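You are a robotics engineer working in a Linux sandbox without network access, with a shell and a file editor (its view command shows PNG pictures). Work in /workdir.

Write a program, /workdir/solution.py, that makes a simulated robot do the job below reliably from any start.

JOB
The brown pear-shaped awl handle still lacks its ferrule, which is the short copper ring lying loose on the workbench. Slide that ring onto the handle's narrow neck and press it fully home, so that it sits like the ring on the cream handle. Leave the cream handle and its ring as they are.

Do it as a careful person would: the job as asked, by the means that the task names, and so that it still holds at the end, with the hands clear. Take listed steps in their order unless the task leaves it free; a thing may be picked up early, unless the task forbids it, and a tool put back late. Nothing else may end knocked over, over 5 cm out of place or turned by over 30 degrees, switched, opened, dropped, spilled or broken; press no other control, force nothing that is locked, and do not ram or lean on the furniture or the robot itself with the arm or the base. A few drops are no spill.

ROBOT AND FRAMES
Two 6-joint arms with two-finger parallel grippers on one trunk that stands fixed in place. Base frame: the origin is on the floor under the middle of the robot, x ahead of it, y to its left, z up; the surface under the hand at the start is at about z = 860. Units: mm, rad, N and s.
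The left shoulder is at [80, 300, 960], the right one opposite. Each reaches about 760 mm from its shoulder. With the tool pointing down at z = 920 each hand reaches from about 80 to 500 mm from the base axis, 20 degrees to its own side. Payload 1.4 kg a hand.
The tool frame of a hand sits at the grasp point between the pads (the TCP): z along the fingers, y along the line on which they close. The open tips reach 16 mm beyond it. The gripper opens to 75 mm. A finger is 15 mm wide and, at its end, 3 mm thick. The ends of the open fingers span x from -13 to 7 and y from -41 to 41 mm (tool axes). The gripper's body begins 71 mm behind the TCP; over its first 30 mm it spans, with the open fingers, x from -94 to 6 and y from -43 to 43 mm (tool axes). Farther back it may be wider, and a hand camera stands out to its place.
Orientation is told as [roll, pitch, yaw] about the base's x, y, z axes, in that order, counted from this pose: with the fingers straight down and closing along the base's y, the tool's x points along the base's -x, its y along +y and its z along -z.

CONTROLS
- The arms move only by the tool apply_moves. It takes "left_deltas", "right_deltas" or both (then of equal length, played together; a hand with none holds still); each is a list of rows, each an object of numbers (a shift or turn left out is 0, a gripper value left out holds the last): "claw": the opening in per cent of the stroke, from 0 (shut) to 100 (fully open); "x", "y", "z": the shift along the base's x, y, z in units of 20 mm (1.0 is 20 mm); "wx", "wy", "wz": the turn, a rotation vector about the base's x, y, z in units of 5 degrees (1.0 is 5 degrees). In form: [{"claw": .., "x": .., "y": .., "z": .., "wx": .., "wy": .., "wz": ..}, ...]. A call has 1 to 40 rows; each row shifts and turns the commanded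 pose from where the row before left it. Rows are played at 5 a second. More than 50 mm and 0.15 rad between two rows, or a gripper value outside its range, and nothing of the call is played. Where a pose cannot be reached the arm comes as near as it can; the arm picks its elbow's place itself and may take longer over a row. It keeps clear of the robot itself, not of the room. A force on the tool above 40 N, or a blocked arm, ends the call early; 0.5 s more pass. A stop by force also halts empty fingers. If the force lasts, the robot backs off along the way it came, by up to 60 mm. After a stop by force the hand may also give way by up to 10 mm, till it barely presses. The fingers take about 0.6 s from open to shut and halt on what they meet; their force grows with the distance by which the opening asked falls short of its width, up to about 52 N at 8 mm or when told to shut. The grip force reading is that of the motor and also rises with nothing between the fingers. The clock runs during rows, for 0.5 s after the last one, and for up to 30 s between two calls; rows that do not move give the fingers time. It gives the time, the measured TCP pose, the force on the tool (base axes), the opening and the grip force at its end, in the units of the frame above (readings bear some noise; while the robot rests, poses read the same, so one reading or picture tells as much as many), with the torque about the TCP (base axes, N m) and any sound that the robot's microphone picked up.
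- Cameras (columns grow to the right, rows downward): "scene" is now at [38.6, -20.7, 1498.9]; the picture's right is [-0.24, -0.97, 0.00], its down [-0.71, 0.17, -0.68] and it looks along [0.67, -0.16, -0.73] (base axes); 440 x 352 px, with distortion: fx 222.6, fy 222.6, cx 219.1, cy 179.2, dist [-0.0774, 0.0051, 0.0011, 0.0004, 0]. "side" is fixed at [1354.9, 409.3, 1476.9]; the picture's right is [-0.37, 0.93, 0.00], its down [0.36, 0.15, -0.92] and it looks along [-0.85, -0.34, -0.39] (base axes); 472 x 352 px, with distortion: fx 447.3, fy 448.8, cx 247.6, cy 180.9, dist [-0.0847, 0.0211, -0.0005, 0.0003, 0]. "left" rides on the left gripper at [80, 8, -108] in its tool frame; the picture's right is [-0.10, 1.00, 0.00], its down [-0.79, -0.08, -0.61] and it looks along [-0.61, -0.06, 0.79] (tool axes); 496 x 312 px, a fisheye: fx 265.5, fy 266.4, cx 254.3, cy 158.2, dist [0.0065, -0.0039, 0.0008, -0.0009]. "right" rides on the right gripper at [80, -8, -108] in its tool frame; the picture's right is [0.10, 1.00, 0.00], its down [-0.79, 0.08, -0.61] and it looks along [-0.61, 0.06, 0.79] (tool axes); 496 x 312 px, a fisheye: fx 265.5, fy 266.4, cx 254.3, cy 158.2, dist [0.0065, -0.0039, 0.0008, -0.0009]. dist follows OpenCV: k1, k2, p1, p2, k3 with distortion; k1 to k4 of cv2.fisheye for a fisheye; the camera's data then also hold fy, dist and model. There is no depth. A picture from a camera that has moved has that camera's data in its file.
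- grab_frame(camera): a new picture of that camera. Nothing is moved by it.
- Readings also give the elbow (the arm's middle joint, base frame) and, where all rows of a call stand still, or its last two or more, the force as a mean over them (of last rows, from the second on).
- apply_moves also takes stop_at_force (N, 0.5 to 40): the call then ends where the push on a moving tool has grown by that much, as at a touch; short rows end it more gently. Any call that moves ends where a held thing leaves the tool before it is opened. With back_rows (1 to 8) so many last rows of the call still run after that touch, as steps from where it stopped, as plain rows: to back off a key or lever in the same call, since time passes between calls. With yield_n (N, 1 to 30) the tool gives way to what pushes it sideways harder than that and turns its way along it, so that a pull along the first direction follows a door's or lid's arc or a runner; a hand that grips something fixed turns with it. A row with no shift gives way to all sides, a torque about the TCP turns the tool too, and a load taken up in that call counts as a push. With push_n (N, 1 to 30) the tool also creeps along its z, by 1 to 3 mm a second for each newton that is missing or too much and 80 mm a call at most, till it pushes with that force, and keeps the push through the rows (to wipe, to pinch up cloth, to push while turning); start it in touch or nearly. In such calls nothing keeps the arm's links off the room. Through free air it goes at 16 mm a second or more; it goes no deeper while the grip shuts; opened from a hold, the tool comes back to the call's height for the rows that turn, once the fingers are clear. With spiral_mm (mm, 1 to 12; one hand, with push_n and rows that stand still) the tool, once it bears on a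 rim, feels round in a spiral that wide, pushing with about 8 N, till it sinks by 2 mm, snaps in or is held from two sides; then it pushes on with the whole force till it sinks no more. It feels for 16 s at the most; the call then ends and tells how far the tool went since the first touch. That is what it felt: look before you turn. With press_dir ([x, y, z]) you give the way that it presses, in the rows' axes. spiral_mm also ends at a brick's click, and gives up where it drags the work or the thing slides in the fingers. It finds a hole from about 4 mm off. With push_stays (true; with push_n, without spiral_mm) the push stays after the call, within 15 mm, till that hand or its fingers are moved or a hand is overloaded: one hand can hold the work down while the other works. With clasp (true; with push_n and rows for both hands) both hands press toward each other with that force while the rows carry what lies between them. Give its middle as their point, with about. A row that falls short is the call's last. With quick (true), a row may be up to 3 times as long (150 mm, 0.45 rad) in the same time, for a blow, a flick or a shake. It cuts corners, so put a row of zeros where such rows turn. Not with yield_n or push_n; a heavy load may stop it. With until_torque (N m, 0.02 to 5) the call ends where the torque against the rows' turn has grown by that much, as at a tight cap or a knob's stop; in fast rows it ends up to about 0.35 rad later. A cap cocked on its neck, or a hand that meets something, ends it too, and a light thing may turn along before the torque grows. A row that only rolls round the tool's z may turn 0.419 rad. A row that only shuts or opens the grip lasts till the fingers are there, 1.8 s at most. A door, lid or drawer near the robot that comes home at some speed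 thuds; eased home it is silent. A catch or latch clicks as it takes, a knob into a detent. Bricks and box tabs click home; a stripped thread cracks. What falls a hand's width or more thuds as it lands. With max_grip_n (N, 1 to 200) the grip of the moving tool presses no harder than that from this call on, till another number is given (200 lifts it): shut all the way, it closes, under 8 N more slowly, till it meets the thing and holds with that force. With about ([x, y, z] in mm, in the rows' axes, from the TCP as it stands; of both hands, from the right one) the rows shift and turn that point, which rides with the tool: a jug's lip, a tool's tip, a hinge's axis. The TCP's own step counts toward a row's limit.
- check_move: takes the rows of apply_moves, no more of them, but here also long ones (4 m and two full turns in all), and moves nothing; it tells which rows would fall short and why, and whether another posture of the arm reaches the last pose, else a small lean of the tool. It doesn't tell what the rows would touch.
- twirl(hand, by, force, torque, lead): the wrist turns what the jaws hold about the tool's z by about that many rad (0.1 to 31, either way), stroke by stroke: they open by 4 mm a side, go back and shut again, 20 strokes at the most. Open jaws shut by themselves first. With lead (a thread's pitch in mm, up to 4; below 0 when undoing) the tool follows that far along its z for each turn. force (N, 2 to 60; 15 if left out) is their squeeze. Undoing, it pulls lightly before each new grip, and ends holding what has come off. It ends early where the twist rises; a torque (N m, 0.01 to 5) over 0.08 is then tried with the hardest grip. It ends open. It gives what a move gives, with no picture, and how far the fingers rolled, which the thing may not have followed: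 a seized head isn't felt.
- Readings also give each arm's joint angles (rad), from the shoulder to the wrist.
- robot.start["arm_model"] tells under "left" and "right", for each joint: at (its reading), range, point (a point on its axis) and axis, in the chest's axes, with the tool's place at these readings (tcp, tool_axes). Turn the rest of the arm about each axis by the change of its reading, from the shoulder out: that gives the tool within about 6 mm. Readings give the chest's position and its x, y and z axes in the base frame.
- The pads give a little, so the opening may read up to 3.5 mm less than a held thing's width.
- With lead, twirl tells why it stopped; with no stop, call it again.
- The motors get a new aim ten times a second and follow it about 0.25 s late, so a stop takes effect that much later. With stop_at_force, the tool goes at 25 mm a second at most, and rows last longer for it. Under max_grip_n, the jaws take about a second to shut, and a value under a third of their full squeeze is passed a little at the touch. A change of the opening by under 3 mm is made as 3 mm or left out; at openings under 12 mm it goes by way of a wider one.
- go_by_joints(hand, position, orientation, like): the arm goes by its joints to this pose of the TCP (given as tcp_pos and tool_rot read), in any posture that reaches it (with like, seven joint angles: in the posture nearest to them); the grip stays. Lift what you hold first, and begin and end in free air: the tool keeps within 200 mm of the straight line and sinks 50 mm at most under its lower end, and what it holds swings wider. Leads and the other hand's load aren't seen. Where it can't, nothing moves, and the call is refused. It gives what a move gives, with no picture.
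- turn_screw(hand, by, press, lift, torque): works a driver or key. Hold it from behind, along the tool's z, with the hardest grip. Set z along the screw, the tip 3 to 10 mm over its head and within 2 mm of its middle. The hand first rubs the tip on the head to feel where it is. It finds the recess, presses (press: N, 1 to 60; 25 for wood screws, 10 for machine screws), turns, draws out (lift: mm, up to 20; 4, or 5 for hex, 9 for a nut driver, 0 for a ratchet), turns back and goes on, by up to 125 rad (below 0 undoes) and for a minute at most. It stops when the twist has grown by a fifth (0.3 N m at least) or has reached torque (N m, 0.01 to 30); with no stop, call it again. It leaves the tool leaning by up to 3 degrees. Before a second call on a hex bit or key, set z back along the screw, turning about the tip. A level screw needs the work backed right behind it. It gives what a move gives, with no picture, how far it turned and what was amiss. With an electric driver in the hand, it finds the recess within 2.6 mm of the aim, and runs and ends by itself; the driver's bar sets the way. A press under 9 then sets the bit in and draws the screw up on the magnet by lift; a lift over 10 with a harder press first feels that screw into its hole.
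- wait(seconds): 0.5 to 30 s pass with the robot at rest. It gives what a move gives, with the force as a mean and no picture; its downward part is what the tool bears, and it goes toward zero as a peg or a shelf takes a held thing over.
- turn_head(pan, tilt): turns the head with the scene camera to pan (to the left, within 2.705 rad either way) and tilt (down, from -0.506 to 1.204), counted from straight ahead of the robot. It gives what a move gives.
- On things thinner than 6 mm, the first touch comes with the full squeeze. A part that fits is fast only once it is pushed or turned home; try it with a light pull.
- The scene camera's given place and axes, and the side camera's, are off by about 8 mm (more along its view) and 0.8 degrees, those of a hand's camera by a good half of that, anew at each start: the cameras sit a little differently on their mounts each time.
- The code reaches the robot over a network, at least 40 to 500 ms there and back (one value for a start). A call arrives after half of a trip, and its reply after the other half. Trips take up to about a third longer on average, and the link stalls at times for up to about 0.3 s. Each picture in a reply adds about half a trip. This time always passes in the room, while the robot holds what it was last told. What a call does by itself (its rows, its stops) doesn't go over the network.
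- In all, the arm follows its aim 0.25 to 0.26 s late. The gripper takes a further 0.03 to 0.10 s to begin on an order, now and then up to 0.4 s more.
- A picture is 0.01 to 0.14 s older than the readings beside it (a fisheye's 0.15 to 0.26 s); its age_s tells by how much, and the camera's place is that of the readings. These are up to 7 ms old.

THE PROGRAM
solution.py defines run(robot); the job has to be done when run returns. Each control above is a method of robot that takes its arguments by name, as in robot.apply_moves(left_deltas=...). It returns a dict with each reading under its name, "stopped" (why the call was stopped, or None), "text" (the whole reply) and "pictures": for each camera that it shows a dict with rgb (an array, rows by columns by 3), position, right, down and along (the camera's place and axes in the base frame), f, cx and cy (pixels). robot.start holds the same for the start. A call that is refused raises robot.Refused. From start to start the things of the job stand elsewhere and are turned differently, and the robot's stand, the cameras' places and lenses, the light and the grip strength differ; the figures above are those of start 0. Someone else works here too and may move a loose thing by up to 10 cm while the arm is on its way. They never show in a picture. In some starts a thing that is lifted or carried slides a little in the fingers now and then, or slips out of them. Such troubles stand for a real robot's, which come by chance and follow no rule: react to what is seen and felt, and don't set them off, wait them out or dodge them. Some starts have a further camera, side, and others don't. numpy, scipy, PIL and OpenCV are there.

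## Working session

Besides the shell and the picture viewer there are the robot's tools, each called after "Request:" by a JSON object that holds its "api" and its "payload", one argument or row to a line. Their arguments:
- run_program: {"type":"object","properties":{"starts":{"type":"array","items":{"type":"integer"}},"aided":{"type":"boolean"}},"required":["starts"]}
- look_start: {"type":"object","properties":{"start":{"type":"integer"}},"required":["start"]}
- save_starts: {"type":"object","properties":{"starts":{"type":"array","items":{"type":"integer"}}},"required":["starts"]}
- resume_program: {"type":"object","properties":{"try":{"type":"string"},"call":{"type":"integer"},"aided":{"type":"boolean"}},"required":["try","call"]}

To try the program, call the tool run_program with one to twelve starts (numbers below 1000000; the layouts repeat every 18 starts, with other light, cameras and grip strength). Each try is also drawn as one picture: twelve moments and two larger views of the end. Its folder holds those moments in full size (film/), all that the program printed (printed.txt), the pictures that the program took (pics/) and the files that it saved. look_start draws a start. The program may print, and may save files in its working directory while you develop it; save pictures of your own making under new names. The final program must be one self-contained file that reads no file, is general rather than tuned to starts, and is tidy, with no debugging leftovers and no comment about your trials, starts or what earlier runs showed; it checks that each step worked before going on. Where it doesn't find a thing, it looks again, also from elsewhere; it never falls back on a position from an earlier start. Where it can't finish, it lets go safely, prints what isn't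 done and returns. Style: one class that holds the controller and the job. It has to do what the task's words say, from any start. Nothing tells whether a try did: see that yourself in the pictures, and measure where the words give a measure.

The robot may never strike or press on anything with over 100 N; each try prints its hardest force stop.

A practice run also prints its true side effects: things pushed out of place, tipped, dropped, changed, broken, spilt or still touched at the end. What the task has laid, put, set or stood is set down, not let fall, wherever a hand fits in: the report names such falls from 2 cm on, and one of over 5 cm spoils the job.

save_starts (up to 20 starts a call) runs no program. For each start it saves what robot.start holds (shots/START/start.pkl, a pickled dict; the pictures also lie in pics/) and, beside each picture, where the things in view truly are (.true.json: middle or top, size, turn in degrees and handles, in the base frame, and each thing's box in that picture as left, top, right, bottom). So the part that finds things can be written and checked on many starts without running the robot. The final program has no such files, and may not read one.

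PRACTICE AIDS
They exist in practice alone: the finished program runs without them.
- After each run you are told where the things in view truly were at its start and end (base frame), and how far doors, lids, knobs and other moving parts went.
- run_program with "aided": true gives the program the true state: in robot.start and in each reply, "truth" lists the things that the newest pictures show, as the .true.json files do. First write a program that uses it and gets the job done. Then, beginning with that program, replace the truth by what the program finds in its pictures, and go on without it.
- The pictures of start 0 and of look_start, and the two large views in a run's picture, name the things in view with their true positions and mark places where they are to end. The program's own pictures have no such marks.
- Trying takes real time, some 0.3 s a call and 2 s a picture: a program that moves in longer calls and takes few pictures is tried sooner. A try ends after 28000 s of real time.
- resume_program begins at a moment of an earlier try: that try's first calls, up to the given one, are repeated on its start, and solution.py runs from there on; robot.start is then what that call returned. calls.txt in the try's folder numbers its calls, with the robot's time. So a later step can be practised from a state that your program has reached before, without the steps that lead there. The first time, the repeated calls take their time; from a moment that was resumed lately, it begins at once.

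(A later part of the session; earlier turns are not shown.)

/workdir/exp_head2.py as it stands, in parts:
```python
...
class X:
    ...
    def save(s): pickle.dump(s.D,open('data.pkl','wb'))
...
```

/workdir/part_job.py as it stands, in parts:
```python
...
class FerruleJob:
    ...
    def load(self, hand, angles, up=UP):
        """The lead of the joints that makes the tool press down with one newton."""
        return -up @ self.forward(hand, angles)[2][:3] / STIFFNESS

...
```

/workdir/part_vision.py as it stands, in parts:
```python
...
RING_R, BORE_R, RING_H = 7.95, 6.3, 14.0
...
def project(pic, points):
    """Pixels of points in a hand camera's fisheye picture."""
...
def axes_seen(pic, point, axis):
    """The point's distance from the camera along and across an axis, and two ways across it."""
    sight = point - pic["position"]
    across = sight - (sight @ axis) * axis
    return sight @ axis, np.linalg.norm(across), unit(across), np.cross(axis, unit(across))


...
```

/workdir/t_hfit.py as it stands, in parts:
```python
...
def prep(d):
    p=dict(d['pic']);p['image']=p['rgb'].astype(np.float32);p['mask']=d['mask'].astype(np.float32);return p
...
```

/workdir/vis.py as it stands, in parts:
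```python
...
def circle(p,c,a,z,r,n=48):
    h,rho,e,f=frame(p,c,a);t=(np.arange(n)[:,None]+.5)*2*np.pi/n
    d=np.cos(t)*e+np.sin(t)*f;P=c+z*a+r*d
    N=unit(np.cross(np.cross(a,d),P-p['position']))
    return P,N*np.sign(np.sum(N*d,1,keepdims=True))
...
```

Request:
{"api": "run_program", "payload": {
  "starts": [100,101,102,103,104,105,106,107,108,109,110,111],
  "aided": true
}}

```text
start 100: the program ran to its end; ended at 242 s after 147 calls; force stops 0; side effects: none; picture: runs/030_start100/film.png
truly, at the start (base frame, mm): walnut awl handle middle [489.0, 62.0, 900.0], turned 56.0 degrees; copper ferrule middle [530.0, -50.0, 867.0], turned -90.0 degrees; caliper slider middle [706.0, -291.0, 864.0], slid to -0.0 (shut 0.0, open 120.0); sliding caliper middle [714.0, -230.0, 863.0], turned 90.0 degrees; half-inch copper pipe middle [765.0, -245.0, 868.0], turned -89.0 degrees; speed dial middle [682.0, 544.0, 967.0], turned to 0.0 degrees (shut 0.0, open 270.0); pencil middle [750.0, -80.0, 864.0], turned -5.0 degrees; lathe switch middle [687.0, 592.0, 965.0], turned to -16.0 degrees (shut -16.0, open 16.0); maple blank middle [750.0, 70.0, 880.0], turned 2.0 degrees; steel awl shaft middle [819.0, -220.0, 862.0], turned 0.0 degrees; spindle gouge middle [861.0, 287.0, 877.0], turned -1.0 degrees
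truly, at the end (base frame, mm): walnut awl handle middle [489.0, 60.0, 900.0], turned 52.0 degrees; copper ferrule middle [489.0, 60.0, 933.0], turned -76.0 degrees; sliding caliper middle [714.0, -230.0, 863.0], turned 90.0 degrees; caliper slider middle [706.0, -291.0, 864.0], slid to -0.0 (shut 0.0, open 120.0); speed dial middle [682.0, 544.0, 967.0], turned to 0.0 degrees (shut 0.0, open 270.0); half-inch copper pipe middle [765.0, -245.0, 868.0], turned -89.0 degrees; lathe switch middle [687.0, 592.0, 965.0], turned to -16.0 degrees (shut -16.0, open 16.0); maple blank middle [750.0, 70.0, 880.0], turned 2.0 degrees; pencil middle [750.0, -80.0, 864.0], turned -5.0 degrees; spindle gouge middle [861.0, 287.0, 877.0], turned -1.0 degrees; steel awl shaft middle [819.0, -220.0, 862.0], turned 0.0 degrees; parting tool middle [861.0, 219.0, 877.0], turned 1.0 degrees
truly, parts that move: caliper slider slides from 0 (shut) to 120 (open) mm: -0 at the start, -0 to -0 on the way, -0 at the end; speed dial turns from 0 (shut) to 270 (open) degrees: 0 at the start, 0 to 0 on the way, 0 at the end; lathe switch turns from -16 (shut) to 16 (open) degrees: -16 at the start, -16 to -16 on the way, -16 at the end
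The ring is pressed home.
G 8/4:-10 r0.4 G G G

start 101: the program ran to its end; ended at 156 s after 112 calls; force stops 0; side effects: none; picture: runs/030_start101/film.png
truly, at the start (base frame, mm): walnut awl handle middle [559.0, 28.0, 900.0], turned -124.0 degrees; caliper slider middle [505.0, -351.0, 864.0], slid to -0.0 (shut 0.0, open 120.0); sliding caliper middle [554.0, -314.0, 863.0], turned 45.0 degrees; half-inch copper pipe middle [580.0, -361.0, 868.0], turned -134.0 degrees; copper ferrule middle [552.0, -57.0, 867.0], turned -135.0 degrees; pencil middle [686.0, -233.0, 864.0], turned -50.0 degrees; steel awl shaft middle [672.0, -417.0, 862.0], turned 140.0 degrees; paint brush middle [583.0, -548.0, 868.0], turned -45.0 degrees; cherry blank middle [742.0, -184.0, 880.0], turned -48.0 degrees; wooden mallet middle [781.0, -477.0, 890.0], turned -135.0 degrees; maple blank middle [792.0, -127.0, 880.0], turned -43.0 degrees
truly, at the end (base frame, mm): walnut awl handle middle [564.0, 24.0, 900.0], turned -127.0 degrees; caliper slider middle [505.0, -351.0, 864.0], slid to -0.0 (shut 0.0, open 120.0); sliding caliper middle [554.0, -314.0, 863.0], turned 45.0 degrees; half-inch copper pipe middle [580.0, -361.0, 868.0], turned -134.0 degrees; steel awl shaft middle [636.0, -381.0, 862.0], turned -45.0 degrees; copper ferrule middle [564.0, 24.0, 933.0], turned -127.0 degrees; pencil middle [686.0, -233.0, 864.0], turned -50.0 degrees; steel awl shaft middle [672.0, -417.0, 862.0], turned 140.0 degrees; cherry blank middle [742.0, -184.0, 880.0], turned -48.0 degrees; paint brush middle [583.0, -548.0, 868.0], turned -45.0 degrees; wooden mallet middle [781.0, -477.0, 890.0], turned -135.0 degrees; copper ferrule middle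 [849.0, -297.0, 933.0], turned -135.0 degrees; maple blank middle [792.0, -127.0, 880.0], turned -43.0 degrees; maple awl handle middle [849.0, -297.0, 900.0], turned -135.0 degrees
truly, parts that move: caliper slider slides from 0 (shut) to 120 (open) mm: -0 at the start, -0 to -0 on the way, -0 at the end
The ring is pressed home.
G 8/4:-9 r0.3 G

start 102: the program ran to its end; ended at 342 s after 272 calls; force stops 0; side effects: none; picture: runs/030_start102/film.png
truly, at the start (base frame, mm): walnut awl handle middle [566.0, 60.0, 900.0], turned 26.0 degrees; copper ferrule middle [480.0, -200.0, 867.0], turned -90.0 degrees; speed dial middle [632.0, 394.0, 967.0], turned to 0.0 degrees (shut 0.0, open 270.0); sliding caliper middle [664.0, -380.0, 863.0], turned 90.0 degrees; lathe switch middle [637.0, 442.0, 965.0], turned to -16.0 degrees (shut -16.0, open 16.0); caliper slider middle [656.0, -441.0, 864.0], slid to -0.0 (shut 0.0, open 120.0); pencil middle [700.0, -230.0, 864.0], turned -5.0 degrees; half-inch copper pipe middle [715.0, -395.0, 868.0], turned -89.0 degrees; cherry blank middle [705.0, -155.0, 880.0], turned -3.0 degrees; maple blank middle [700.0, -80.0, 880.0], turned 2.0 degrees; steel awl shaft middle [769.0, -370.0, 862.0], turned 0.0 degrees; clump of shavings before the tailstock middle [658.0, 578.0, 869.0], turned -90.0 degrees; spindle gouge middle [811.0, 137.0, 877.0], turned -1.0 degrees; steel awl shaft middle [820.0, -370.0, 862.0], turned -175.0 degrees; roughing gouge middle [811.0, 205.0, 877.0], turned 2.0 degrees
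truly, at the end (base frame, mm): walnut awl handle middle [568.0, 59.0, 900.0], turned 29.0 degrees; speed dial middle [632.0, 394.0, 967.0], turned to 0.0 degrees (shut 0.0, open 270.0); lathe switch middle [637.0, 442.0, 965.0], turned to -16.0 degrees (shut -16.0, open 16.0); copper ferrule middle [568.0, 59.0, 933.0], turned -70.0 degrees; sliding caliper middle [664.0, -380.0, 863.0], turned 90.0 degrees; pencil middle [700.0, -230.0, 864.0], turned -5.0 degrees; caliper slider middle [656.0, -441.0, 864.0], slid to -0.0 (shut 0.0, open 120.0); cherry blank middle [705.0, -155.0, 880.0], turned -3.0 degrees; half-inch copper pipe middle [715.0, -395.0, 868.0], turned -89.0 degrees; maple blank middle [700.0, -80.0, 880.0], turned 2.0 degrees; tailstock screw handwheel middle [749.0, 510.0, 1129.0], turned to -0.0 degrees (shut 0.0, open 360.0); steel awl shaft middle [769.0, -370.0, 862.0], turned 0.0 degrees; spindle gouge middle [811.0, 137.0, 877.0], turned -1.0 degrees; clump of shavings before the tailstock middle [658.0, 578.0, 869.0], turned -90.0 degrees; roughing gouge middle [811.0, 205.0, 877.0], turned 2.0 degrees; steel awl shaft middle [820.0, -370.0, 862.0], turned -175.0 degrees
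truly, parts that move: speed dial turns from 0 (shut) to 270 (open) degrees: 0 at the start, 0 to 0 on the way, 0 at the end; lathe switch turns from -16 (shut) to 16 (open) degrees: -16 at the start, -16 to -16 on the way, -16 at the end; caliper slider slides from 0 (shut) to 120 (open) mm: -0 at the start, -0 to -0 on the way, -0 at the end; tailstock screw handwheel turns from 0 (shut) to 360 (open) degrees: -0 at the start, -0 to -0 on the way, -0 at the end; tailstock slides from 0 (shut) to 200 (open) mm: 0 at the start, 0 to 0 on the way, 0 at the end
The ring is pressed home.
the ring was not picked up the ring was not picked up the ring was not picked up G 8/4:-3 9/6:-8 r1.3 r0.5 G

start 103: the program ran to its end; ended at 827 s after 528 calls; force stops 0; side effects: none; picture: runs/030_start103/film.png
truly, at the start (base frame, mm): walnut awl handle middle [675.0, -44.0, 900.0], turned 58.0 degrees; caliper slider middle [505.0, -351.0, 864.0], slid to -0.0 (shut 0.0, open 120.0); sliding caliper middle [554.0, -314.0, 863.0], turned 45.0 degrees; half-inch copper pipe middle [580.0, -361.0, 868.0], turned -134.0 degrees; steel awl shaft middle [636.0, -381.0, 862.0], turned -45.0 degrees; copper ferrule middle [552.0, -57.0, 867.0], turned -135.0 degrees; pencil middle [686.0, -233.0, 864.0], turned -50.0 degrees; steel awl shaft middle [672.0, -417.0, 862.0], turned 140.0 degrees; paint brush middle [583.0, -548.0, 868.0], turned -45.0 degrees; cherry blank middle [742.0, -184.0, 880.0], turned -48.0 degrees; wooden mallet middle [781.0, -477.0, 890.0], turned -135.0 degrees; maple blank middle [792.0, -127.0, 880.0], turned -43.0 degrees
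truly, at the end (base frame, mm): walnut awl handle middle [676.0, -42.0, 900.0], turned 62.0 degrees; caliper slider middle [505.0, -351.0, 864.0], slid to -0.0 (shut 0.0, open 120.0); sliding caliper middle [554.0, -314.0, 863.0], turned 45.0 degrees; half-inch copper pipe middle [580.0, -361.0, 868.0], turned -134.0 degrees; steel awl shaft middle [636.0, -381.0, 862.0], turned -45.0 degrees; pencil middle [686.0, -233.0, 864.0], turned -50.0 degrees; steel awl shaft middle [672.0, -417.0, 862.0], turned 140.0 degrees; copper ferrule middle [676.0, -42.0, 933.0], turned -122.0 degrees; cherry blank middle [742.0, -184.0, 880.0], turned -48.0 degrees; paint brush middle [583.0, -548.0, 868.0], turned -45.0 degrees; wooden mallet middle [781.0, -477.0, 890.0], turned -135.0 degrees; copper ferrule middle [849.0, -297.0, 933.0], turned -135.0 degrees; maple blank middle [792.0, -127.0, 880.0], turned -43.0 degrees; maple awl handle middle [849.0, -297.0, 900.0], turned -135.0 degrees
truly, parts that move: caliper slider slides from 0 (shut) to 120 (open) mm: -0 at the start, -0 to -0 on the way, -0 at the end
The ring is pressed home.
the ring was not picked up the handle was not brought within reach the handle was not brought within reach the handle was not brought within reach the handle was not brought within reach the handle was not brought within reach the handle was not brought within reach G 8/4:-10 r0.2 G

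start 104: the program ran to its end; ended at 184 s after 139 calls; force stops 0; side effects: none; picture: runs/030_start104/film.png
truly, at the start (base frame, mm): walnut awl handle middle [605.0, 35.0, 900.0], turned 153.0 degrees; caliper slider middle [505.0, -351.0, 864.0], slid to -0.0 (shut 0.0, open 120.0); sliding caliper middle [554.0, -314.0, 863.0], turned 45.0 degrees; half-inch copper pipe middle [580.0, -361.0, 868.0], turned -134.0 degrees; steel awl shaft middle [636.0, -381.0, 862.0], turned -45.0 degrees; copper ferrule middle [552.0, -57.0, 867.0], turned -135.0 degrees; pencil middle [686.0, -233.0, 864.0], turned -50.0 degrees; steel awl shaft middle [672.0, -417.0, 862.0], turned 140.0 degrees; paint brush middle [583.0, -548.0, 868.0], turned -45.0 degrees; cherry blank middle [742.0, -184.0, 880.0], turned -48.0 degrees; wooden mallet middle [781.0, -477.0, 890.0], turned -135.0 degrees; maple blank middle [792.0, -127.0, 880.0], turned -43.0 degrees; maple awl handle middle [849.0, -297.0, 900.0], turned -135.0 degrees
truly, at the end (base frame, mm): walnut awl handle middle [610.0, 32.0, 900.0], turned 170.0 degrees; caliper slider middle [505.0, -351.0, 864.0], slid to -0.0 (shut 0.0, open 120.0); sliding caliper middle [554.0, -314.0, 863.0], turned 45.0 degrees; half-inch copper pipe middle [580.0, -361.0, 868.0], turned -134.0 degrees; steel awl shaft middle [636.0, -381.0, 862.0], turned -45.0 degrees; pencil middle [686.0, -233.0, 864.0], turned -50.0 degrees; copper ferrule middle [610.0, 32.0, 933.0], turned -101.0 degrees; steel awl shaft middle [672.0, -417.0, 862.0], turned 140.0 degrees; cherry blank middle [742.0, -184.0, 880.0], turned -48.0 degrees; paint brush middle [583.0, -548.0, 868.0], turned -45.0 degrees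; wooden mallet middle [781.0, -477.0, 890.0], turned -135.0 degrees; copper ferrule middle [849.0, -297.0, 933.0], turned -135.0 degrees; maple blank middle [792.0, -127.0, 880.0], turned -43.0 degrees; maple awl handle middle [849.0, -297.0, 900.0], turned -135.0 degrees
truly, parts that move: caliper slider slides from 0 (shut) to 120 (open) mm: -0 at the start, -0 to -0 on the way, -0 at the end
The ring is pressed home.
G 8/4:-8 r0.3 G G

start 105: the program ran to its end; ended at 202 s after 127 calls; force stops 0; side effects: none; picture: runs/030_start105/film.png
truly, at the start (base frame, mm): walnut awl handle middle [617.0, -24.0, 900.0], turned -131.0 degrees; caliper slider middle [505.0, -351.0, 864.0], slid to -0.0 (shut 0.0, open 120.0); sliding caliper middle [554.0, -314.0, 863.0], turned 45.0 degrees; half-inch copper pipe middle [580.0, -361.0, 868.0], turned -134.0 degrees; copper ferrule middle [552.0, -57.0, 867.0], turned -135.0 degrees; pencil middle [686.0, -233.0, 864.0], turned -50.0 degrees; steel awl shaft middle [672.0, -417.0, 862.0], turned 140.0 degrees; paint brush middle [583.0, -548.0, 868.0], turned -45.0 degrees; cherry blank middle [742.0, -184.0, 880.0], turned -48.0 degrees; wooden mallet middle [781.0, -477.0, 890.0], turned -135.0 degrees; maple blank middle [792.0, -127.0, 880.0], turned -43.0 degrees; maple awl handle middle [849.0, -297.0, 900.0], turned -135.0 degrees
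truly, at the end (base frame, mm): walnut awl handle middle [617.0, -26.0, 900.0], turned -136.0 degrees; caliper slider middle [505.0, -351.0, 864.0], slid to -0.0 (shut 0.0, open 120.0); sliding caliper middle [554.0, -314.0, 863.0], turned 45.0 degrees; half-inch copper pipe middle [580.0, -361.0, 868.0], turned -134.0 degrees; steel awl shaft middle [636.0, -381.0, 862.0], turned -45.0 degrees; pencil middle [686.0, -233.0, 864.0], turned -50.0 degrees; steel awl shaft middle [672.0, -417.0, 862.0], turned 140.0 degrees; copper ferrule middle [617.0, -26.0, 933.0], turned -124.0 degrees; cherry blank middle [742.0, -184.0, 880.0], turned -48.0 degrees; paint brush middle [583.0, -548.0, 868.0], turned -45.0 degrees; wooden mallet middle [781.0, -477.0, 890.0], turned -135.0 degrees; copper ferrule middle [849.0, -297.0, 933.0], turned -135.0 degrees; maple blank middle [792.0, -127.0, 880.0], turned -43.0 degrees; maple awl handle middle [849.0, -297.0, 900.0], turned -135.0 degrees
truly, parts that move: caliper slider slides from 0 (shut) to 120 (open) mm: -0 at the start, -0 to -0 on the way, -0 at the end
The ring is pressed home.
G 8/4:1 9/6:-8 r0.4 G

start 106: the program ran to its end; ended at 208 s after 137 calls; force stops 0; side effects: none; picture: runs/030_start106/film.png
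truly, at the start (base frame, mm): walnut awl handle middle [679.0, 173.0, 900.0], turned 53.0 degrees; caliper slider middle [541.0, -316.0, 864.0], slid to -0.0 (shut 0.0, open 120.0); sliding caliper middle [590.0, -279.0, 863.0], turned 45.0 degrees; half-inch copper pipe middle [615.0, -325.0, 868.0], turned -134.0 degrees; steel awl shaft middle [671.0, -346.0, 862.0], turned -45.0 degrees; paint brush middle [619.0, -513.0, 868.0], turned -45.0 degrees; steel awl shaft middle [707.0, -382.0, 862.0], turned 140.0 degrees; pencil middle [721.0, -198.0, 864.0], turned -50.0 degrees; copper ferrule middle [587.0, -21.0, 867.0], turned -135.0 degrees; cherry blank middle [778.0, -148.0, 880.0], turned -48.0 degrees; wooden mallet middle [817.0, -442.0, 890.0], turned -135.0 degrees
truly, at the end (base frame, mm): walnut awl handle middle [684.0, 169.0, 900.0], turned 58.0 degrees; caliper slider middle [541.0, -316.0, 864.0], slid to -0.0 (shut 0.0, open 120.0); sliding caliper middle [590.0, -279.0, 863.0], turned 45.0 degrees; half-inch copper pipe middle [615.0, -325.0, 868.0], turned -134.0 degrees; copper ferrule middle [684.0, 169.0, 933.0], turned -113.0 degrees; steel awl shaft middle [671.0, -346.0, 862.0], turned -45.0 degrees; steel awl shaft middle [707.0, -382.0, 862.0], turned 140.0 degrees; pencil middle [721.0, -198.0, 864.0], turned -50.0 degrees; paint brush middle [619.0, -513.0, 868.0], turned -45.0 degrees; cherry blank middle [778.0, -148.0, 880.0], turned -48.0 degrees; wooden mallet middle [817.0, -442.0, 890.0], turned -135.0 degrees; copper ferrule middle [884.0, -262.0, 933.0], turned -135.0 degrees
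truly, parts that move: caliper slider slides from 0 (shut) to 120 (open) mm: -0 at the start, -0 to -0 on the way, -0 at the end
The ring is pressed home.
G 8/4:-11 r0.2 G G

start 107: the program ran to its end; ended at 263 s after 186 calls; force stops 0; side effects: none; picture: runs/030_start107/film.png
truly, at the start (base frame, mm): walnut awl handle middle [678.0, 141.0, 900.0], turned 32.0 degrees; caliper slider middle [505.0, -280.0, 864.0], slid to -0.0 (shut 0.0, open 120.0); sliding caliper middle [554.0, -243.0, 863.0], turned 45.0 degrees; half-inch copper pipe middle [580.0, -290.0, 868.0], turned -134.0 degrees; steel awl shaft middle [636.0, -311.0, 862.0], turned -45.0 degrees; paint brush middle [583.0, -477.0, 868.0], turned -45.0 degrees; steel awl shaft middle [672.0, -346.0, 862.0], turned 140.0 degrees; pencil middle [686.0, -163.0, 864.0], turned -50.0 degrees; copper ferrule middle [552.0, 14.0, 867.0], turned -135.0 degrees; wooden mallet middle [781.0, -407.0, 890.0], turned -135.0 degrees; cherry blank middle [742.0, -113.0, 880.0], turned -48.0 degrees
truly, at the end (base frame, mm): walnut awl handle middle [675.0, 142.0, 900.0], turned 12.0 degrees; caliper slider middle [505.0, -280.0, 864.0], slid to -0.0 (shut 0.0, open 120.0); sliding caliper middle [554.0, -243.0, 863.0], turned 45.0 degrees; half-inch copper pipe middle [580.0, -290.0, 868.0], turned -134.0 degrees; steel awl shaft middle [636.0, -311.0, 862.0], turned -45.0 degrees; copper ferrule middle [675.0, 142.0, 933.0], turned -131.0 degrees; steel awl shaft middle [672.0, -346.0, 862.0], turned 140.0 degrees; paint brush middle [583.0, -477.0, 868.0], turned -45.0 degrees; pencil middle [686.0, -163.0, 864.0], turned -50.0 degrees; wooden mallet middle [781.0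, -407.0, 890.0], turned -135.0 degrees; cherry blank middle [742.0, -113.0, 880.0], turned -48.0 degrees; copper ferrule middle [849.0, -226.0, 933.0], turned -135.0 degrees; maple awl handle middle [849.0, -226.0, 900.0], turned -135.0 degrees; maple blank middle [792.0, -57.0, 880.0], turned -43.0 degrees
truly, parts that move: caliper slider slides from 0 (shut) to 120 (open) mm: -0 at the start, -0 to -0 on the way, -0 at the end
The ring is pressed home.
G 8/4:-10 r0.3 G G

start 108: the program ran to its end; ended at 248 s after 137 calls; force stops 0; side effects: none; picture: runs/030_start108/film.png
truly, at the start (base frame, mm): walnut awl handle middle [479.0, 62.0, 900.0], turned 128.0 degrees; copper ferrule middle [530.0, -150.0, 867.0], turned -90.0 degrees; sliding caliper middle [714.0, -330.0, 863.0], turned 90.0 degrees; caliper slider middle [706.0, -391.0, 864.0], slid to -0.0 (shut 0.0, open 120.0); speed dial middle [682.0, 444.0, 967.0], turned to 0.0 degrees (shut 0.0, open 270.0); lathe switch middle [687.0, 492.0, 965.0], turned to -16.0 degrees (shut -16.0, open 16.0); pencil middle [750.0, -180.0, 864.0], turned -5.0 degrees; half-inch copper pipe middle [765.0, -345.0, 868.0], turned -89.0 degrees; cherry blank middle [755.0, -105.0, 880.0], turned -3.0 degrees; steel awl shaft middle [819.0, -320.0, 862.0], turned 0.0 degrees; maple blank middle [750.0, -30.0, 880.0], turned 2.0 degrees; spindle gouge middle [861.0, 187.0, 877.0], turned -1.0 degrees
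truly, at the end (base frame, mm): walnut awl handle middle [480.0, 62.0, 900.0], turned 126.0 degrees; copper ferrule middle [480.0, 62.0, 933.0], turned -77.0 degrees; speed dial middle [682.0, 444.0, 967.0], turned to 0.0 degrees (shut 0.0, open 270.0); lathe switch middle [687.0, 492.0, 965.0], turned to -16.0 degrees (shut -16.0, open 16.0); sliding caliper middle [714.0, -330.0, 863.0], turned 90.0 degrees; caliper slider middle [706.0, -391.0, 864.0], slid to -0.0 (shut 0.0, open 120.0); pencil middle [750.0, -180.0, 864.0], turned -5.0 degrees; half-inch copper pipe middle [765.0, -345.0, 868.0], turned -89.0 degrees; cherry blank middle [755.0, -105.0, 880.0], turned -3.0 degrees; steel awl shaft middle [819.0, -320.0, 862.0], turned 0.0 degrees; spindle gouge middle [861.0, 187.0, 877.0], turned -1.0 degrees; maple blank middle [750.0, -30.0, 880.0], turned 2.0 degrees; tailstock screw handwheel middle [799.0, 560.0, 1129.0], turned to -0.0 degrees (shut 0.0, open 360.0)
truly, parts that move: caliper slider slides from 0 (shut) to 120 (open) mm: -0 at the start, -0 to -0 on the way, -0 at the end; speed dial turns from 0 (shut) to 270 (open) degrees: 0 at the start, 0 to 0 on the way, 0 at the end; lathe switch turns from -16 (shut) to 16 (open) degrees: -16 at the start, -16 to -16 on the way, -16 at the end; tailstock screw handwheel turns from 0 (shut) to 360 (open) degrees: -0 at the start, -0 to -0 on the way, -0 at the end
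The ring is pressed home.
G G 8/4:-10 r0.8 G

start 109: the program ran to its end; ended at 189 s after 118 calls; force stops 0; side effects: none; picture: runs/030_start109/film.png
truly, at the start (base frame, mm): walnut awl handle middle [639.0, 102.0, 900.0], turned -87.0 degrees; caliper slider middle [505.0, -351.0, 864.0], slid to -0.0 (shut 0.0, open 120.0); sliding caliper middle [554.0, -314.0, 863.0], turned 45.0 degrees; half-inch copper pipe middle [580.0, -361.0, 868.0], turned -134.0 degrees; copper ferrule middle [552.0, -57.0, 867.0], turned -135.0 degrees; pencil middle [686.0, -233.0, 864.0], turned -50.0 degrees; steel awl shaft middle [672.0, -417.0, 862.0], turned 140.0 degrees; paint brush middle [583.0, -548.0, 868.0], turned -45.0 degrees; cherry blank middle [742.0, -184.0, 880.0], turned -48.0 degrees; wooden mallet middle [781.0, -477.0, 890.0], turned -135.0 degrees; maple blank middle [792.0, -127.0, 880.0], turned -43.0 degrees; maple awl handle middle [849.0, -297.0, 900.0], turned -135.0 degrees
truly, at the end (base frame, mm): walnut awl handle middle [640.0, 95.0, 900.0], turned -82.0 degrees; caliper slider middle [505.0, -351.0, 864.0], slid to -0.0 (shut 0.0, open 120.0); sliding caliper middle [554.0, -314.0, 863.0], turned 45.0 degrees; half-inch copper pipe middle [580.0, -361.0, 868.0], turned -134.0 degrees; steel awl shaft middle [636.0, -381.0, 862.0], turned -45.0 degrees; copper ferrule middle [640.0, 95.0, 933.0], turned -114.0 degrees; pencil middle [686.0, -233.0, 864.0], turned -50.0 degrees; steel awl shaft middle [672.0, -417.0, 862.0], turned 140.0 degrees; cherry blank middle [742.0, -184.0, 880.0], turned -48.0 degrees; paint brush middle [583.0, -548.0, 868.0], turned -45.0 degrees; wooden mallet middle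 [781.0, -477.0, 890.0], turned -135.0 degrees; maple blank middle [792.0, -127.0, 880.0], turned -43.0 degrees; copper ferrule middle [849.0, -297.0, 933.0], turned -135.0 degrees; maple awl handle middle [849.0, -297.0, 900.0], turned -135.0 degrees
truly, parts that move: caliper slider slides from 0 (shut) to 120 (open) mm: -0 at the start, -0 to -0 on the way, -0 at the end
The ring is pressed home.
G 8/4:-10 r0.2 G

start 110: the program ran to its end; ended at 161 s after 111 calls; force stops 0; side effects: none; picture: runs/030_start110/film.png
truly, at the start (base frame, mm): walnut awl handle middle [551.0, 2.0, 900.0], turned 29.0 degrees; caliper slider middle [541.0, -387.0, 864.0], slid to -0.0 (shut 0.0, open 120.0); sliding caliper middle [590.0, -349.0, 863.0], turned 45.0 degrees; half-inch copper pipe middle [615.0, -396.0, 868.0], turned -134.0 degrees; copper ferrule middle [587.0, -92.0, 867.0], turned -135.0 degrees; steel awl shaft middle [671.0, -417.0, 862.0], turned -45.0 degrees; pencil middle [721.0, -269.0, 864.0], turned -50.0 degrees; steel awl shaft middle [707.0, -452.0, 862.0], turned 140.0 degrees; paint brush middle [619.0, -583.0, 868.0], turned -45.0 degrees; cherry blank middle [778.0, -219.0, 880.0], turned -48.0 degrees
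truly, at the end (base frame, mm): walnut awl handle middle [552.0, -2.0, 900.0], turned 29.0 degrees; caliper slider middle [541.0, -387.0, 864.0], slid to -0.0 (shut 0.0, open 120.0); sliding caliper middle [590.0, -349.0, 863.0], turned 45.0 degrees; half-inch copper pipe middle [615.0, -396.0, 868.0], turned -134.0 degrees; copper ferrule middle [552.0, -2.0, 933.0], turned -126.0 degrees; steel awl shaft middle [671.0, -417.0, 862.0], turned -45.0 degrees; pencil middle [721.0, -269.0, 864.0], turned -50.0 degrees; steel awl shaft middle [707.0, -452.0, 862.0], turned 140.0 degrees; cherry blank middle [778.0, -219.0, 880.0], turned -48.0 degrees; paint brush middle [619.0, -583.0, 868.0], turned -45.0 degrees; maple blank middle [827.0, -163.0, 880.0], turned -43.0 degrees
truly, parts that move: caliper slider slides from 0 (shut) to 120 (open) mm: -0 at the start, -0 to -0 on the way, -0 at the end
The ring is pressed home.
G 8/4:-10 r0.4 G

start 111: the program ran to its end; ended at 210 s after 144 calls; force stops 0; side effects: none; picture: runs/030_start111/film.png
truly, at the start (base frame, mm): walnut awl handle middle [514.0, 151.0, 900.0], turned -40.0 degrees; copper ferrule middle [630.0, -50.0, 867.0], turned -90.0 degrees; sliding caliper middle [814.0, -230.0, 863.0], turned 90.0 degrees; caliper slider middle [806.0, -291.0, 864.0], slid to -0.0 (shut 0.0, open 120.0)
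truly, at the end (base frame, mm): walnut awl handle middle [516.0, 149.0, 900.0], turned -45.0 degrees; copper ferrule middle [516.0, 149.0, 933.0], turned -67.0 degrees; sliding caliper middle [814.0, -230.0, 863.0], turned 90.0 degrees; caliper slider middle [806.0, -291.0, 864.0], slid to -0.0 (shut 0.0, open 120.0); speed dial middle [782.0, 544.0, 967.0], turned to 0.0 degrees (shut 0.0, open 270.0)
truly, parts that move: caliper slider slides from 0 (shut) to 120 (open) mm: -0 at the start, -0 to -0 on the way, -0 at the end; speed dial turns from 0 (shut) to 270 (open) degrees: 0 at the start, 0 to 0 on the way, 0 at the end
The ring is pressed home.
G 8/4:-1 9/6:-10 STOP(press_home@110) r0.5 G
```

```bash
cd /workdir && sed -n 1,400p runs/030_start102/log.txt | grep -v "mv " | grep -v "^[0-9]* handle? " | head -100 | cut -c1-170
```

```text
6 == locate_handle
6 == lay_ring_down
6 == end lay_ring_down None t 8.0
6 == search
8 == end search (array([573.1,  48.4, 877.6]), 'left') t 10.1
8 == end locate_handle None t 10.1
8 == fetch_ring
9 == search
11 ring? [ 656.3 -436.3  915.5] 0.16 0.89 -0.65 off [ 176.3 -236.3   55.5]
11 ring? [ 590.6 -413.6  885.9] 0.08 0.71 -0.64 off [ 110.6 -213.6   25.9]
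11 ring? [ 565.9 -213.8  906. ] 0.08 0.95 -0.57 off [ 85.9 -13.8  46. ]
11 ring? [ 610.9 -220.6  920.4] 0.08 0.93 -1.02 off [130.9 -20.6  60.4]
13 ring? [ 483.5 -193.8  854.2] 1.2 0.97 3.44 off [ 3.5  6.2 -5.8]
13 ring? [ 581.7 -143.1  915.7] 0.14 0.84 -0.87 off [101.7  56.9  55.7]
13 ring? [ 669.8 -494.9  888.3] 0.1 0.87 -0.11 off [ 189.8 -294.9   28.3]
13 ring? [ 588.5 -236.8  904.3] 0.06 0.89 -0.59 off [108.5 -36.8  44.3]
13 == end search (array([ 483.5, -193.8,  854.2]), 'right') t 17.1
13 == take_ring
15 ring [ 485.1 -193.5  855.8] [0.1 0.2] 0.96 1.03 true [ 480. -200.  867.] 0
15 miss [  67.2   -0.7 -111.5]
17 ring [ 483.2 -197.7  858.5] [0.1 0.1] 0.96 0.99 true [ 480. -200.  867.] 0
17 miss [ 21.3  -3.3 -36.6]
19 ring [ 482.8 -199.5  858.9] [ 0.1 -0.2] 0.97 1.1 true [ 480. -200.  867.] 0
19 miss [  7.7  -1.3 -11.9]
21 ring [ 499.4 -195.9  850.7] [-1.  -0.4] 0.96 0.81 true [ 480. -200.  867.] 0
21 miss [ 15.1   0.4 -10. ]
23 ring [ 495.2 -196.9  852.3] [-0.2 -0.8] 0.97 0.8 true [ 480. -200.  867.] 0
23 miss [-1.1 -0.2 -3.8]
25 ring [ 495.4 -197.3  853.2] [-0.6 -0.8] 0.97 0.8 true [ 480. -200.  867.] 0
25 miss [-0.4  0.1 -3. ]
27 ring [ 495.4 -193.6  852. ] [-0.2 -3. ] 0.97 0.83 true [ 480. -200.  867.] 0
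27 miss [ 0.3  2.  -3.5]
29 ring [ 496.6 -191.7  851.3] [-0.3 -2.6] 0.97 0.83 true [ 480. -200.  867.] 0
29 miss [ 1.5  2.  -4.3]
31 ring [ 497.9 -191.9  850.8] [-0.8 -2.5] 0.97 0.86 true [ 480. -200.  867.] 0
31 miss [ 2.7  2.1 -4.8]
33 ring [ 496.  -195.9  852. ] [-0.2  0. ] 0.97 0.84 true [ 480. -200.  867.] 0
33 miss [-0.2 -0.2 -3.4]
35 ring [ 498.4 -193.4  850.8] [-0.2 -3.6] 0.97 0.83 true [ 480. -200.  867.] 0
35 miss [ 2.7  1.7 -4.9]
37 ring [ 496.3 -196.1  852.2] [-0.5 -1.1] 0.98 0.81 true [ 480. -200.  867.] 0
37 miss [-0.3 -0.5 -3.6]
39 ring [ 495.8 -197.2  852.2] [ 0.1 -0.2] 0.97 0.84 true [ 480. -200.  867.] 0
39 miss [-0.8 -0.6 -3.4]
41 ring [ 499.3 -194.   850.2] [-0.7 -2.5] 0.97 0.86 true [ 480. -200.  867.] 0
41 miss [ 3.3  1.5 -5.6]
42 == end take_ring False t 45.7
42 == end fetch_ring the ring was not picked up t 45.7
42 trouble the ring was not picked up
42 == locate_handle
42 == lay_ring_down
42 == end lay_ring_down None t 45.7
44 == search
46 == end search (array([572.5,  48.5, 879.9]), 'left') t 51.0
46 == end locate_handle None t 51.0
46 == fetch_ring
47 == search
49 ring? [ 649.8 -432.9  920. ] 0.15 0.87 -0.87 off [ 169.8 -232.9   60. ]
49 ring? [ 601.  -422.5  876.1] 0.15 0.7 -0.48 off [ 121.  -222.5   16.1]
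49 ring? [ 582.7 -215.4  892.9] 0.1 0.95 -0.09 off [102.7 -15.4  32.9]
49 ring? [ 600.7 -208.   913.6] 0.07 0.93 -0.84 off [120.7  -8.   53.6]
51 ring? [ 481.6 -194.2  855.2] 1.16 0.98 3.3 off [ 1.6  5.8 -4.8]
51 ring? [ 589.7 -137.2  907.1] 0.14 0.81 -0.68 off [109.7  62.8  47.1]
51 ring? [ 683.9 -503.1  875.7] 0.07 0.81 -0.37 off [ 203.9 -303.1   15.7]
51 == end search (array([ 481.6, -194.2,  855.2]), 'right') t 57.9
51 == take_ring
53 ring [ 485.1 -193.4  855.4] [4.  1.8] 0.95 1.0 true [ 480. -200.  867.] 0
53 ring [ 512.3 -185.6  839.2] [1.7 1.3] 0.84 0.06 true [ 480. -200.  867.] 0
53 ring [ 412.5 -235.1  905.1] [ 9.4 -1.2] 0.88 0.05 true [ 480. -200.  867.] 0
53 miss [  78.5    2.  -106.3]
55 ring [ 482.  -196.7  858.5] [ 0.8 -0. ] 0.95 1.04 true [ 480. -200.  867.] 0
55 ring [ 483.6 -192.1  867. ] [-7.7 -1.4] 0.77 0.05 true [ 480. -200.  867.] 0
55 ring [ 462.6 -202.   891.1] [ 0.1 -0.5] 0.77 0.03 true [ 480. -200.  867.] 0
55 miss [ 17.9  -4.5 -39. ]
57 ring [ 482.9 -199.   857.4] [ 2.  -0.2] 0.96 0.96 true [ 480. -200.  867.] 0
57 miss [  9.8  -0.5 -11.6]
59 ring [ 500.6 -195.2  849.6] [ 0.1 -0.6] 0.97 0.81 true [ 480. -200.  867.] 0
59 miss [18.2 -1.7 -6.7]
61 ring [ 481.9 -199.5  859.7] [0.7 0. ] 0.95 1.21 true [ 480. -200.  867.] 0
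61 miss [  0.9   1.1 -30.8]
63 ring [ 483.6 -195.9  857.9] [-0.5 -0.8] 0.96 1.09 true [ 480. -200.  867.] 0
63 miss [ 23.7   1.8 -40.9]
65 ring [ 482.9 -196.6  858.4] [ 1.3 -1.1] 0.96 1.04 true [ 480. -200.  867.] 0
65 miss [  7.7  -2.1 -14. ]
67 ring [ 489.5 -197.6  856.3] [-1.2 -0.5] 0.97 0.94 true [ 480. -200.  867.] 0
67 miss [ 5.3 -1.9 -1.6]
69 ring [ 494.7 -197.5  853.3] [ 0.2 -0.2] 0.97 0.82 true [ 480. -200.  867.] 0
69 miss [ 3.5 -0.5 -3. ]
71 ring [ 496.4 -196.9  852.1] [0.2 0.1] 0.97 0.82 true [ 480. -200.  867.] 0
71 miss [ 4.5 -0.3 -3.7]
73 ring [ 492.8 -197.1  853.2] [1.3 0.2] 0.97 0.85 true [ 480. -200.  867.] 0
73 miss [ 0.7 -1.  -2.4]
75 ring [ 496.6 -196.   852.1] [-0.8 -0.1] 0.97 0.87 true [ 480. -200.  867.] 0
75 miss [ 4.7 -1.  -3.7]
77 ring [ 496.4 -195.1  851.8] [-0.2 -0.9] 0.97 0.8 true [ 480. -200.  867.] 0
77 miss [ 2.  -0.2 -3.8]
79 ring [ 495.7 -195.3  852.1] [-0.4 -0.8] 0.97 0.76 true [ 480. -200.  867.] 0
79 miss [ 1.4 -0.3 -3.3]
80 == end take_ring False t 88.1
80 == end fetch_ring the ring was not picked up t 88.1
```

```bash
cd /workdir && grep -v "mv " runs/030_start103/log.txt | grep -v "held " | head -110 | cut -c1-170
```

```text
6 == locate_handle
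6 == lay_ring_down
6 == end lay_ring_down None t 8.2
6 == search
8 handle? [685.6 -55.8 864.2] 0.05 0.18 0.09 0.57 off [ 10.6 -11.8   4.2]
10 handle? [678.1 -45.4 860.4] 0.04 0.32 0.11 1.48 off [ 3.1 -1.4  0.4]
10 == end search (array([678.1, -45.4, 860.4]), 'left') t 12.8
10 == end locate_handle None t 12.8
10 == fetch_ring
10 == search
12 ring? [567.3 -44.7 853.1] 0.88 0.97 2.43 off [15.3 12.3 -6.9]
12 ring? [ 636.4 -418.   846.9] 0.1 0.78 -0.37 off [  84.4 -361.   -13.1]
12 ring? [ 591.9 -240.9  923.2] 0.08 0.85 -1.24 off [  39.9 -183.9   63.2]
12 ring? [ 666.8 -343.8  872. ] 0.05 0.79 -0.51 off [ 114.8 -286.8   12. ]
12 == end search (array([567.3, -44.7, 853.1]), 'right') t 15.2
13 == search
15 ring? [559.9 -68.9 858.7] 0.64 0.88 1.63 off [  7.9 -11.9  -1.3]
15 ring? [ 484.8 -132.   873.6] 0.11 0.69 -0.62 off [-67.2 -75.   13.6]
15 ring? [414.7  17.8 869.4] 0.09 0.7 -0.67 off [-137.3   74.8    9.4]
15 ring? [ 307.8 -282.1  872.5] 0.07 0.78 -0.44 off [-244.2 -225.1   12.5]
15 == end search (array([559.9, -68.9, 858.7]), 'left') t 19.8
15 == take_ring
17 ring [559.1 -66.9 865.6] [-3.3  0.5] 0.94 1.07 true [552. -57. 867.] 0
17 ring [531.4 -76.9 912.5] [-0.2 -0.1] 0.77 0.07 true [552. -57. 867.] 0
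17 ring [593.  -68.4 896. ] [-3.3 -5.2] 0.85 0.06 true [552. -57. 867.] 0
17 miss [ 76.2  -1.6 -96.9]
19 ring [554.4 -64.9 866.3] [-1.3  0.8] 0.96 0.9 true [552. -57. 867.] 0
19 miss [ 21.1  -1.3 -36.6]
21 ring [557.3 -65.5 865.1] [0.2 1.1] 0.95 0.8 true [552. -57. 867.] 0
21 miss [ 13.7   0.9 -12.4]
23 ring [558.8 -65.3 864.9] [-2.2  1.9] 0.94 0.77 true [552. -57. 867.] 0
23 miss [3.1 0.8 0.8]
25 ring [573.  -75.8 859.4] [-2.  2.] 0.95 0.71 true [552. -57. 867.] 0
25 ring [549.6 -61.6 866.8] [4.3 0.1] 0.93 0.1 true [552. -57. 867.] 0
25 miss [13.7  0.5 -8.6]
27 ring [542.  -57.  868.6] [3.5 1.9] 0.89 0.16 true [552. -57. 867.] 0
27 ring [580.9 -83.6 858.6] [-3.3  1.5] 0.93 0.11 true [552. -57. 867.] 0
27 miss [ 7.  -2.  -6.6]
30 == end take_ring False t 37.8
30 == end fetch_ring the ring was not picked up t 37.8
30 trouble the ring was not picked up
30 == locate_handle
30 == lay_ring_down
30 == end lay_ring_down None t 37.8
32 == search
34 handle? [681.7 -33.6 863.9] 0.09 0.26 0.2 1.42 off [ 6.7 10.4  3.9]
34 handle? [703.8 -23.  851.4] 0.05 0.2 0.18 0.78 off [28.8 21.  -8.6]
34 handle? [ 857.  -283.   872.6] 0.03 0.32 -0.13 -0.79 off [ 182.  -239.    12.6]
34 handle? [ 818.9 -177.   862.7] 0.02 0.0 0.37 -0.94 off [ 143.9 -133.     2.7]
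34 handle? [741.4 -68.3 863.3] 0.02 0.08 -0.01 -1.35 off [ 66.4 -24.3   3.3]
34 handle? [ 692.5 -121.1  860.1] 0.01 0.05 0.59 -0.61 off [ 17.5 -77.1   0.1]
34 == end search (array([681.7, -33.6, 863.9]), 'right') t 44.9
34 == end locate_handle None t 44.9
34 == fetch_ring
35 == search
37 ring? [553.4 -61.8 866.3] 0.58 0.88 1.45 off [ 1.4 -4.8  6.3]
37 ring? [ 492.6 -143.5  864.2] 0.12 0.72 -0.5 off [-59.4 -86.5   4.2]
37 ring? [416.6  13.9 864.1] 0.09 0.69 -0.68 off [-135.4   70.9    4.1]
37 ring? [451.6  10.3 890. ] 0.07 0.73 -0.64 off [-100.4   67.3   30. ]
39 ring? [551.9 -55.1 857. ] 0.62 0.87 1.53 off [-0.1  1.9 -3. ]
39 ring? [476.3 162.8 857.5] 0.2 0.88 0.24 off [-75.7 219.8  -2.5]
39 ring? [ 479.4 -104.   869.3] 0.09 0.72 -0.61 off [-72.6 -47.    9.3]
39 ring? [533.6 181.8 889.4] 0.09 0.77 -0.44 off [-18.4 238.8  29.4]
41 ring? [563.  -73.7 863.6] 0.7 0.89 1.86 off [ 11.  -16.7   3.6]
41 ring? [ 500.3 -160.8  862.6] 0.12 0.72 -0.51 off [ -51.7 -103.8    2.6]
41 ring? [ 214.6 -153.3  882.2] 0.1 0.75 -0.47 off [-337.4  -96.3   22.2]
41 ring? [403.7  15.9 890.9] 0.08 0.58 -1.08 off [-148.3   72.9   30.9]
42 == end search (array([563. , -73.7, 863.6]), 'left') t 59.6
42 == search
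44 ring? [566.8 -43.7 852.4] 0.83 0.97 2.3 off [14.8 13.3 -7.6]
44 ring? [ 640.3 -415.2  847.3] 0.11 0.82 -0.22 off [  88.3 -358.2  -12.7]
44 ring? [ 658.5 -346.4  874.5] 0.05 0.7 -0.77 off [ 106.5 -289.4   14.5]
44 ring? [ 545.7 -254.6  887. ] 0.03 0.79 -0.56 off [  -6.3 -197.6   27. ]
44 == end search (array([566.8, -43.7, 852.4]), 'right') t 61.6
44 == take_ring
46 ring [558.5 -50.5 861. ] [-0.8 -0.8] 0.97 1.47 true [552. -57. 867.] 0
46 miss [  52.4   -3.4 -107.9]
48 ring [555.6 -54.  863.3] [-1.1 -0.6] 0.96 1.67 true [552. -57. 867.] 0
48 miss [ 20.1  -1.5 -34. ]
50 ring [554.5 -55.  863.6] [-0.8  0.2] 0.97 1.76 true [552. -57. 867.] 0
50 miss [  4.5  -0.4 -14. ]
52 ring [553.4 -54.7 863.9] [-0.6 -0.5] 0.95 1.3 true [552. -57. 867.] 0
52 ring [557.2 -54.2 870.3] [-8.9 -7. ] 0.66 0.08 true [552. -57. 867.] 0
52 miss [-1.4  0.2  1.1]
54 == end take_ring True t 74.3
54 == end fetch_ring None t 74.3
54 == fetch_handle
55 == take_handle
57 handle [650.9 -25.3 878. ] [-4.5 -5.7] 0.09 true [675. -44. 900.] 0
58 == end take_handle None t 82.6
58 == search
61 handle? [687. -52. 865.] 0.05 0.21 0.1 0.8 off [12. -8.  5.]
66 == end search (array([687., -52., 865.]), 'left') t 96.2
66 == take_handle
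68 handle [665.5 -38.8 874.6] [ 1.2 -3.4] 0.09 true [675. -44. 900.] 0
69 == end take_handle None t 101.5
69 == search
72 handle? [686.6 -51.5 864.4] 0.05 0.19 0.1 0.64 off [11.6 -7.5  4.4]
74 handle? [675.7 -43.7 860.6] 0.05 0.32 0.12 1.54 off [0.7 0.3 0.6]
74 == end search (array([675.7, -43.7, 860.6]), 'left') t 108.3
74 == take_handle
76 handle [642.4 -24.1 890.1] [-6.2 -7.6] 0.11 true [675. -44. 900.] 0
77 == end take_handle None t 113.9
77 == search
80 handle? [689.7 -56.6 862.1] 0.04 0.28 0.08 1.24 off [ 14.7 -12.6   2.1]
80 == end search (array([689.7, -56.6, 862.1]), 'left') t 118.3
80 == take_handle
82 handle [722.9 -86.  884.5] [-5.7 -8.2] 0.13 true [675. -44. 900.] 0
83 == end take_handle None t 123.6
83 == search
```

```bash
cd /workdir && cat > vd.py <<'EOF'
"""vd.py out.png half zoom run:n[:what] ... : crops round the fitted/true thing"""
import sys,pickle,cv2
from t_hfit import prep
from part_vision import *
from PIL import Image
out,half,zoom=sys.argv[1],int(sys.argv[2]),float(sys.argv[3]);tiles=[];cache={}
for a in sys.argv[4:]:
    run,n=a.split(':')[:2]
    if run not in cache: cache[run]=pickle.load(open(f'runs/{run}/data.pkl','rb'))
    d=[d for d in cache[run] if d['n']==int(n)][0];p=prep(d)
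    img=p['rgb'].copy()
    if half==0: t=cv2.resize(img,None,fx=zoom,fy=zoom,interpolation=cv2.INTER_CUBIC)
    else:
        f=d.get('fits',[None])[0]
        c=project(p,f[1]+f[2]*(7 if f[0]=='ring' else 40)) if f else project(p,d['T'][a.split(':')[2]])
        c=np.round(c).astype(int);big=cv2.copyMakeBorder(img,200,200,200,200,0)
        t=cv2.resize(big[200+c[1]-half:200+c[1]+half,200+c[0]-half:200+c[0]+half],None,fx=zoom,fy=zoom,interpolation=cv2.INTER_CUBIC)
        if f and f[0]=='ring' and not a.endswith('!'):
            ang=np.arange(24)[:,None]*np.pi/12;u,v=axes_seen(p,f[1],f[2])[2:]
            for z in (0,RING_H):
                for q in project(p,f[1]+z*f[2]+RING_R*(np.cos(ang)*u+np.sin(ang)*v)): cv2.circle(t,tuple(np.round((q-c+half+.5)*zoom-.5).astype(int)),1,(0,255,0),-1)
    cv2.putText(t,a[-14:],(3,12),0,.4,(255,255,0));tiles.append(t)
w=max(1,1500//tiles[0].shape[1])
while len(tiles)%w and len(tiles)>w: tiles.append(0*tiles[0])
Image.fromarray(np.vstack([np.hstack(tiles[i:i+w]) for i in range(0,len(tiles),w)])).save(out)
EOF
python3 vd.py pics/a.png 45 4 030_start102:19 030_start102:21 030_start102:23 030_start102:31 030_start103:21 030_start103:23 030_start103:25 030_start103:27 && python3 vd.py pics/b.png 0 1.5 030_start103:57 030_start103:82
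```

```text
(no output)
```

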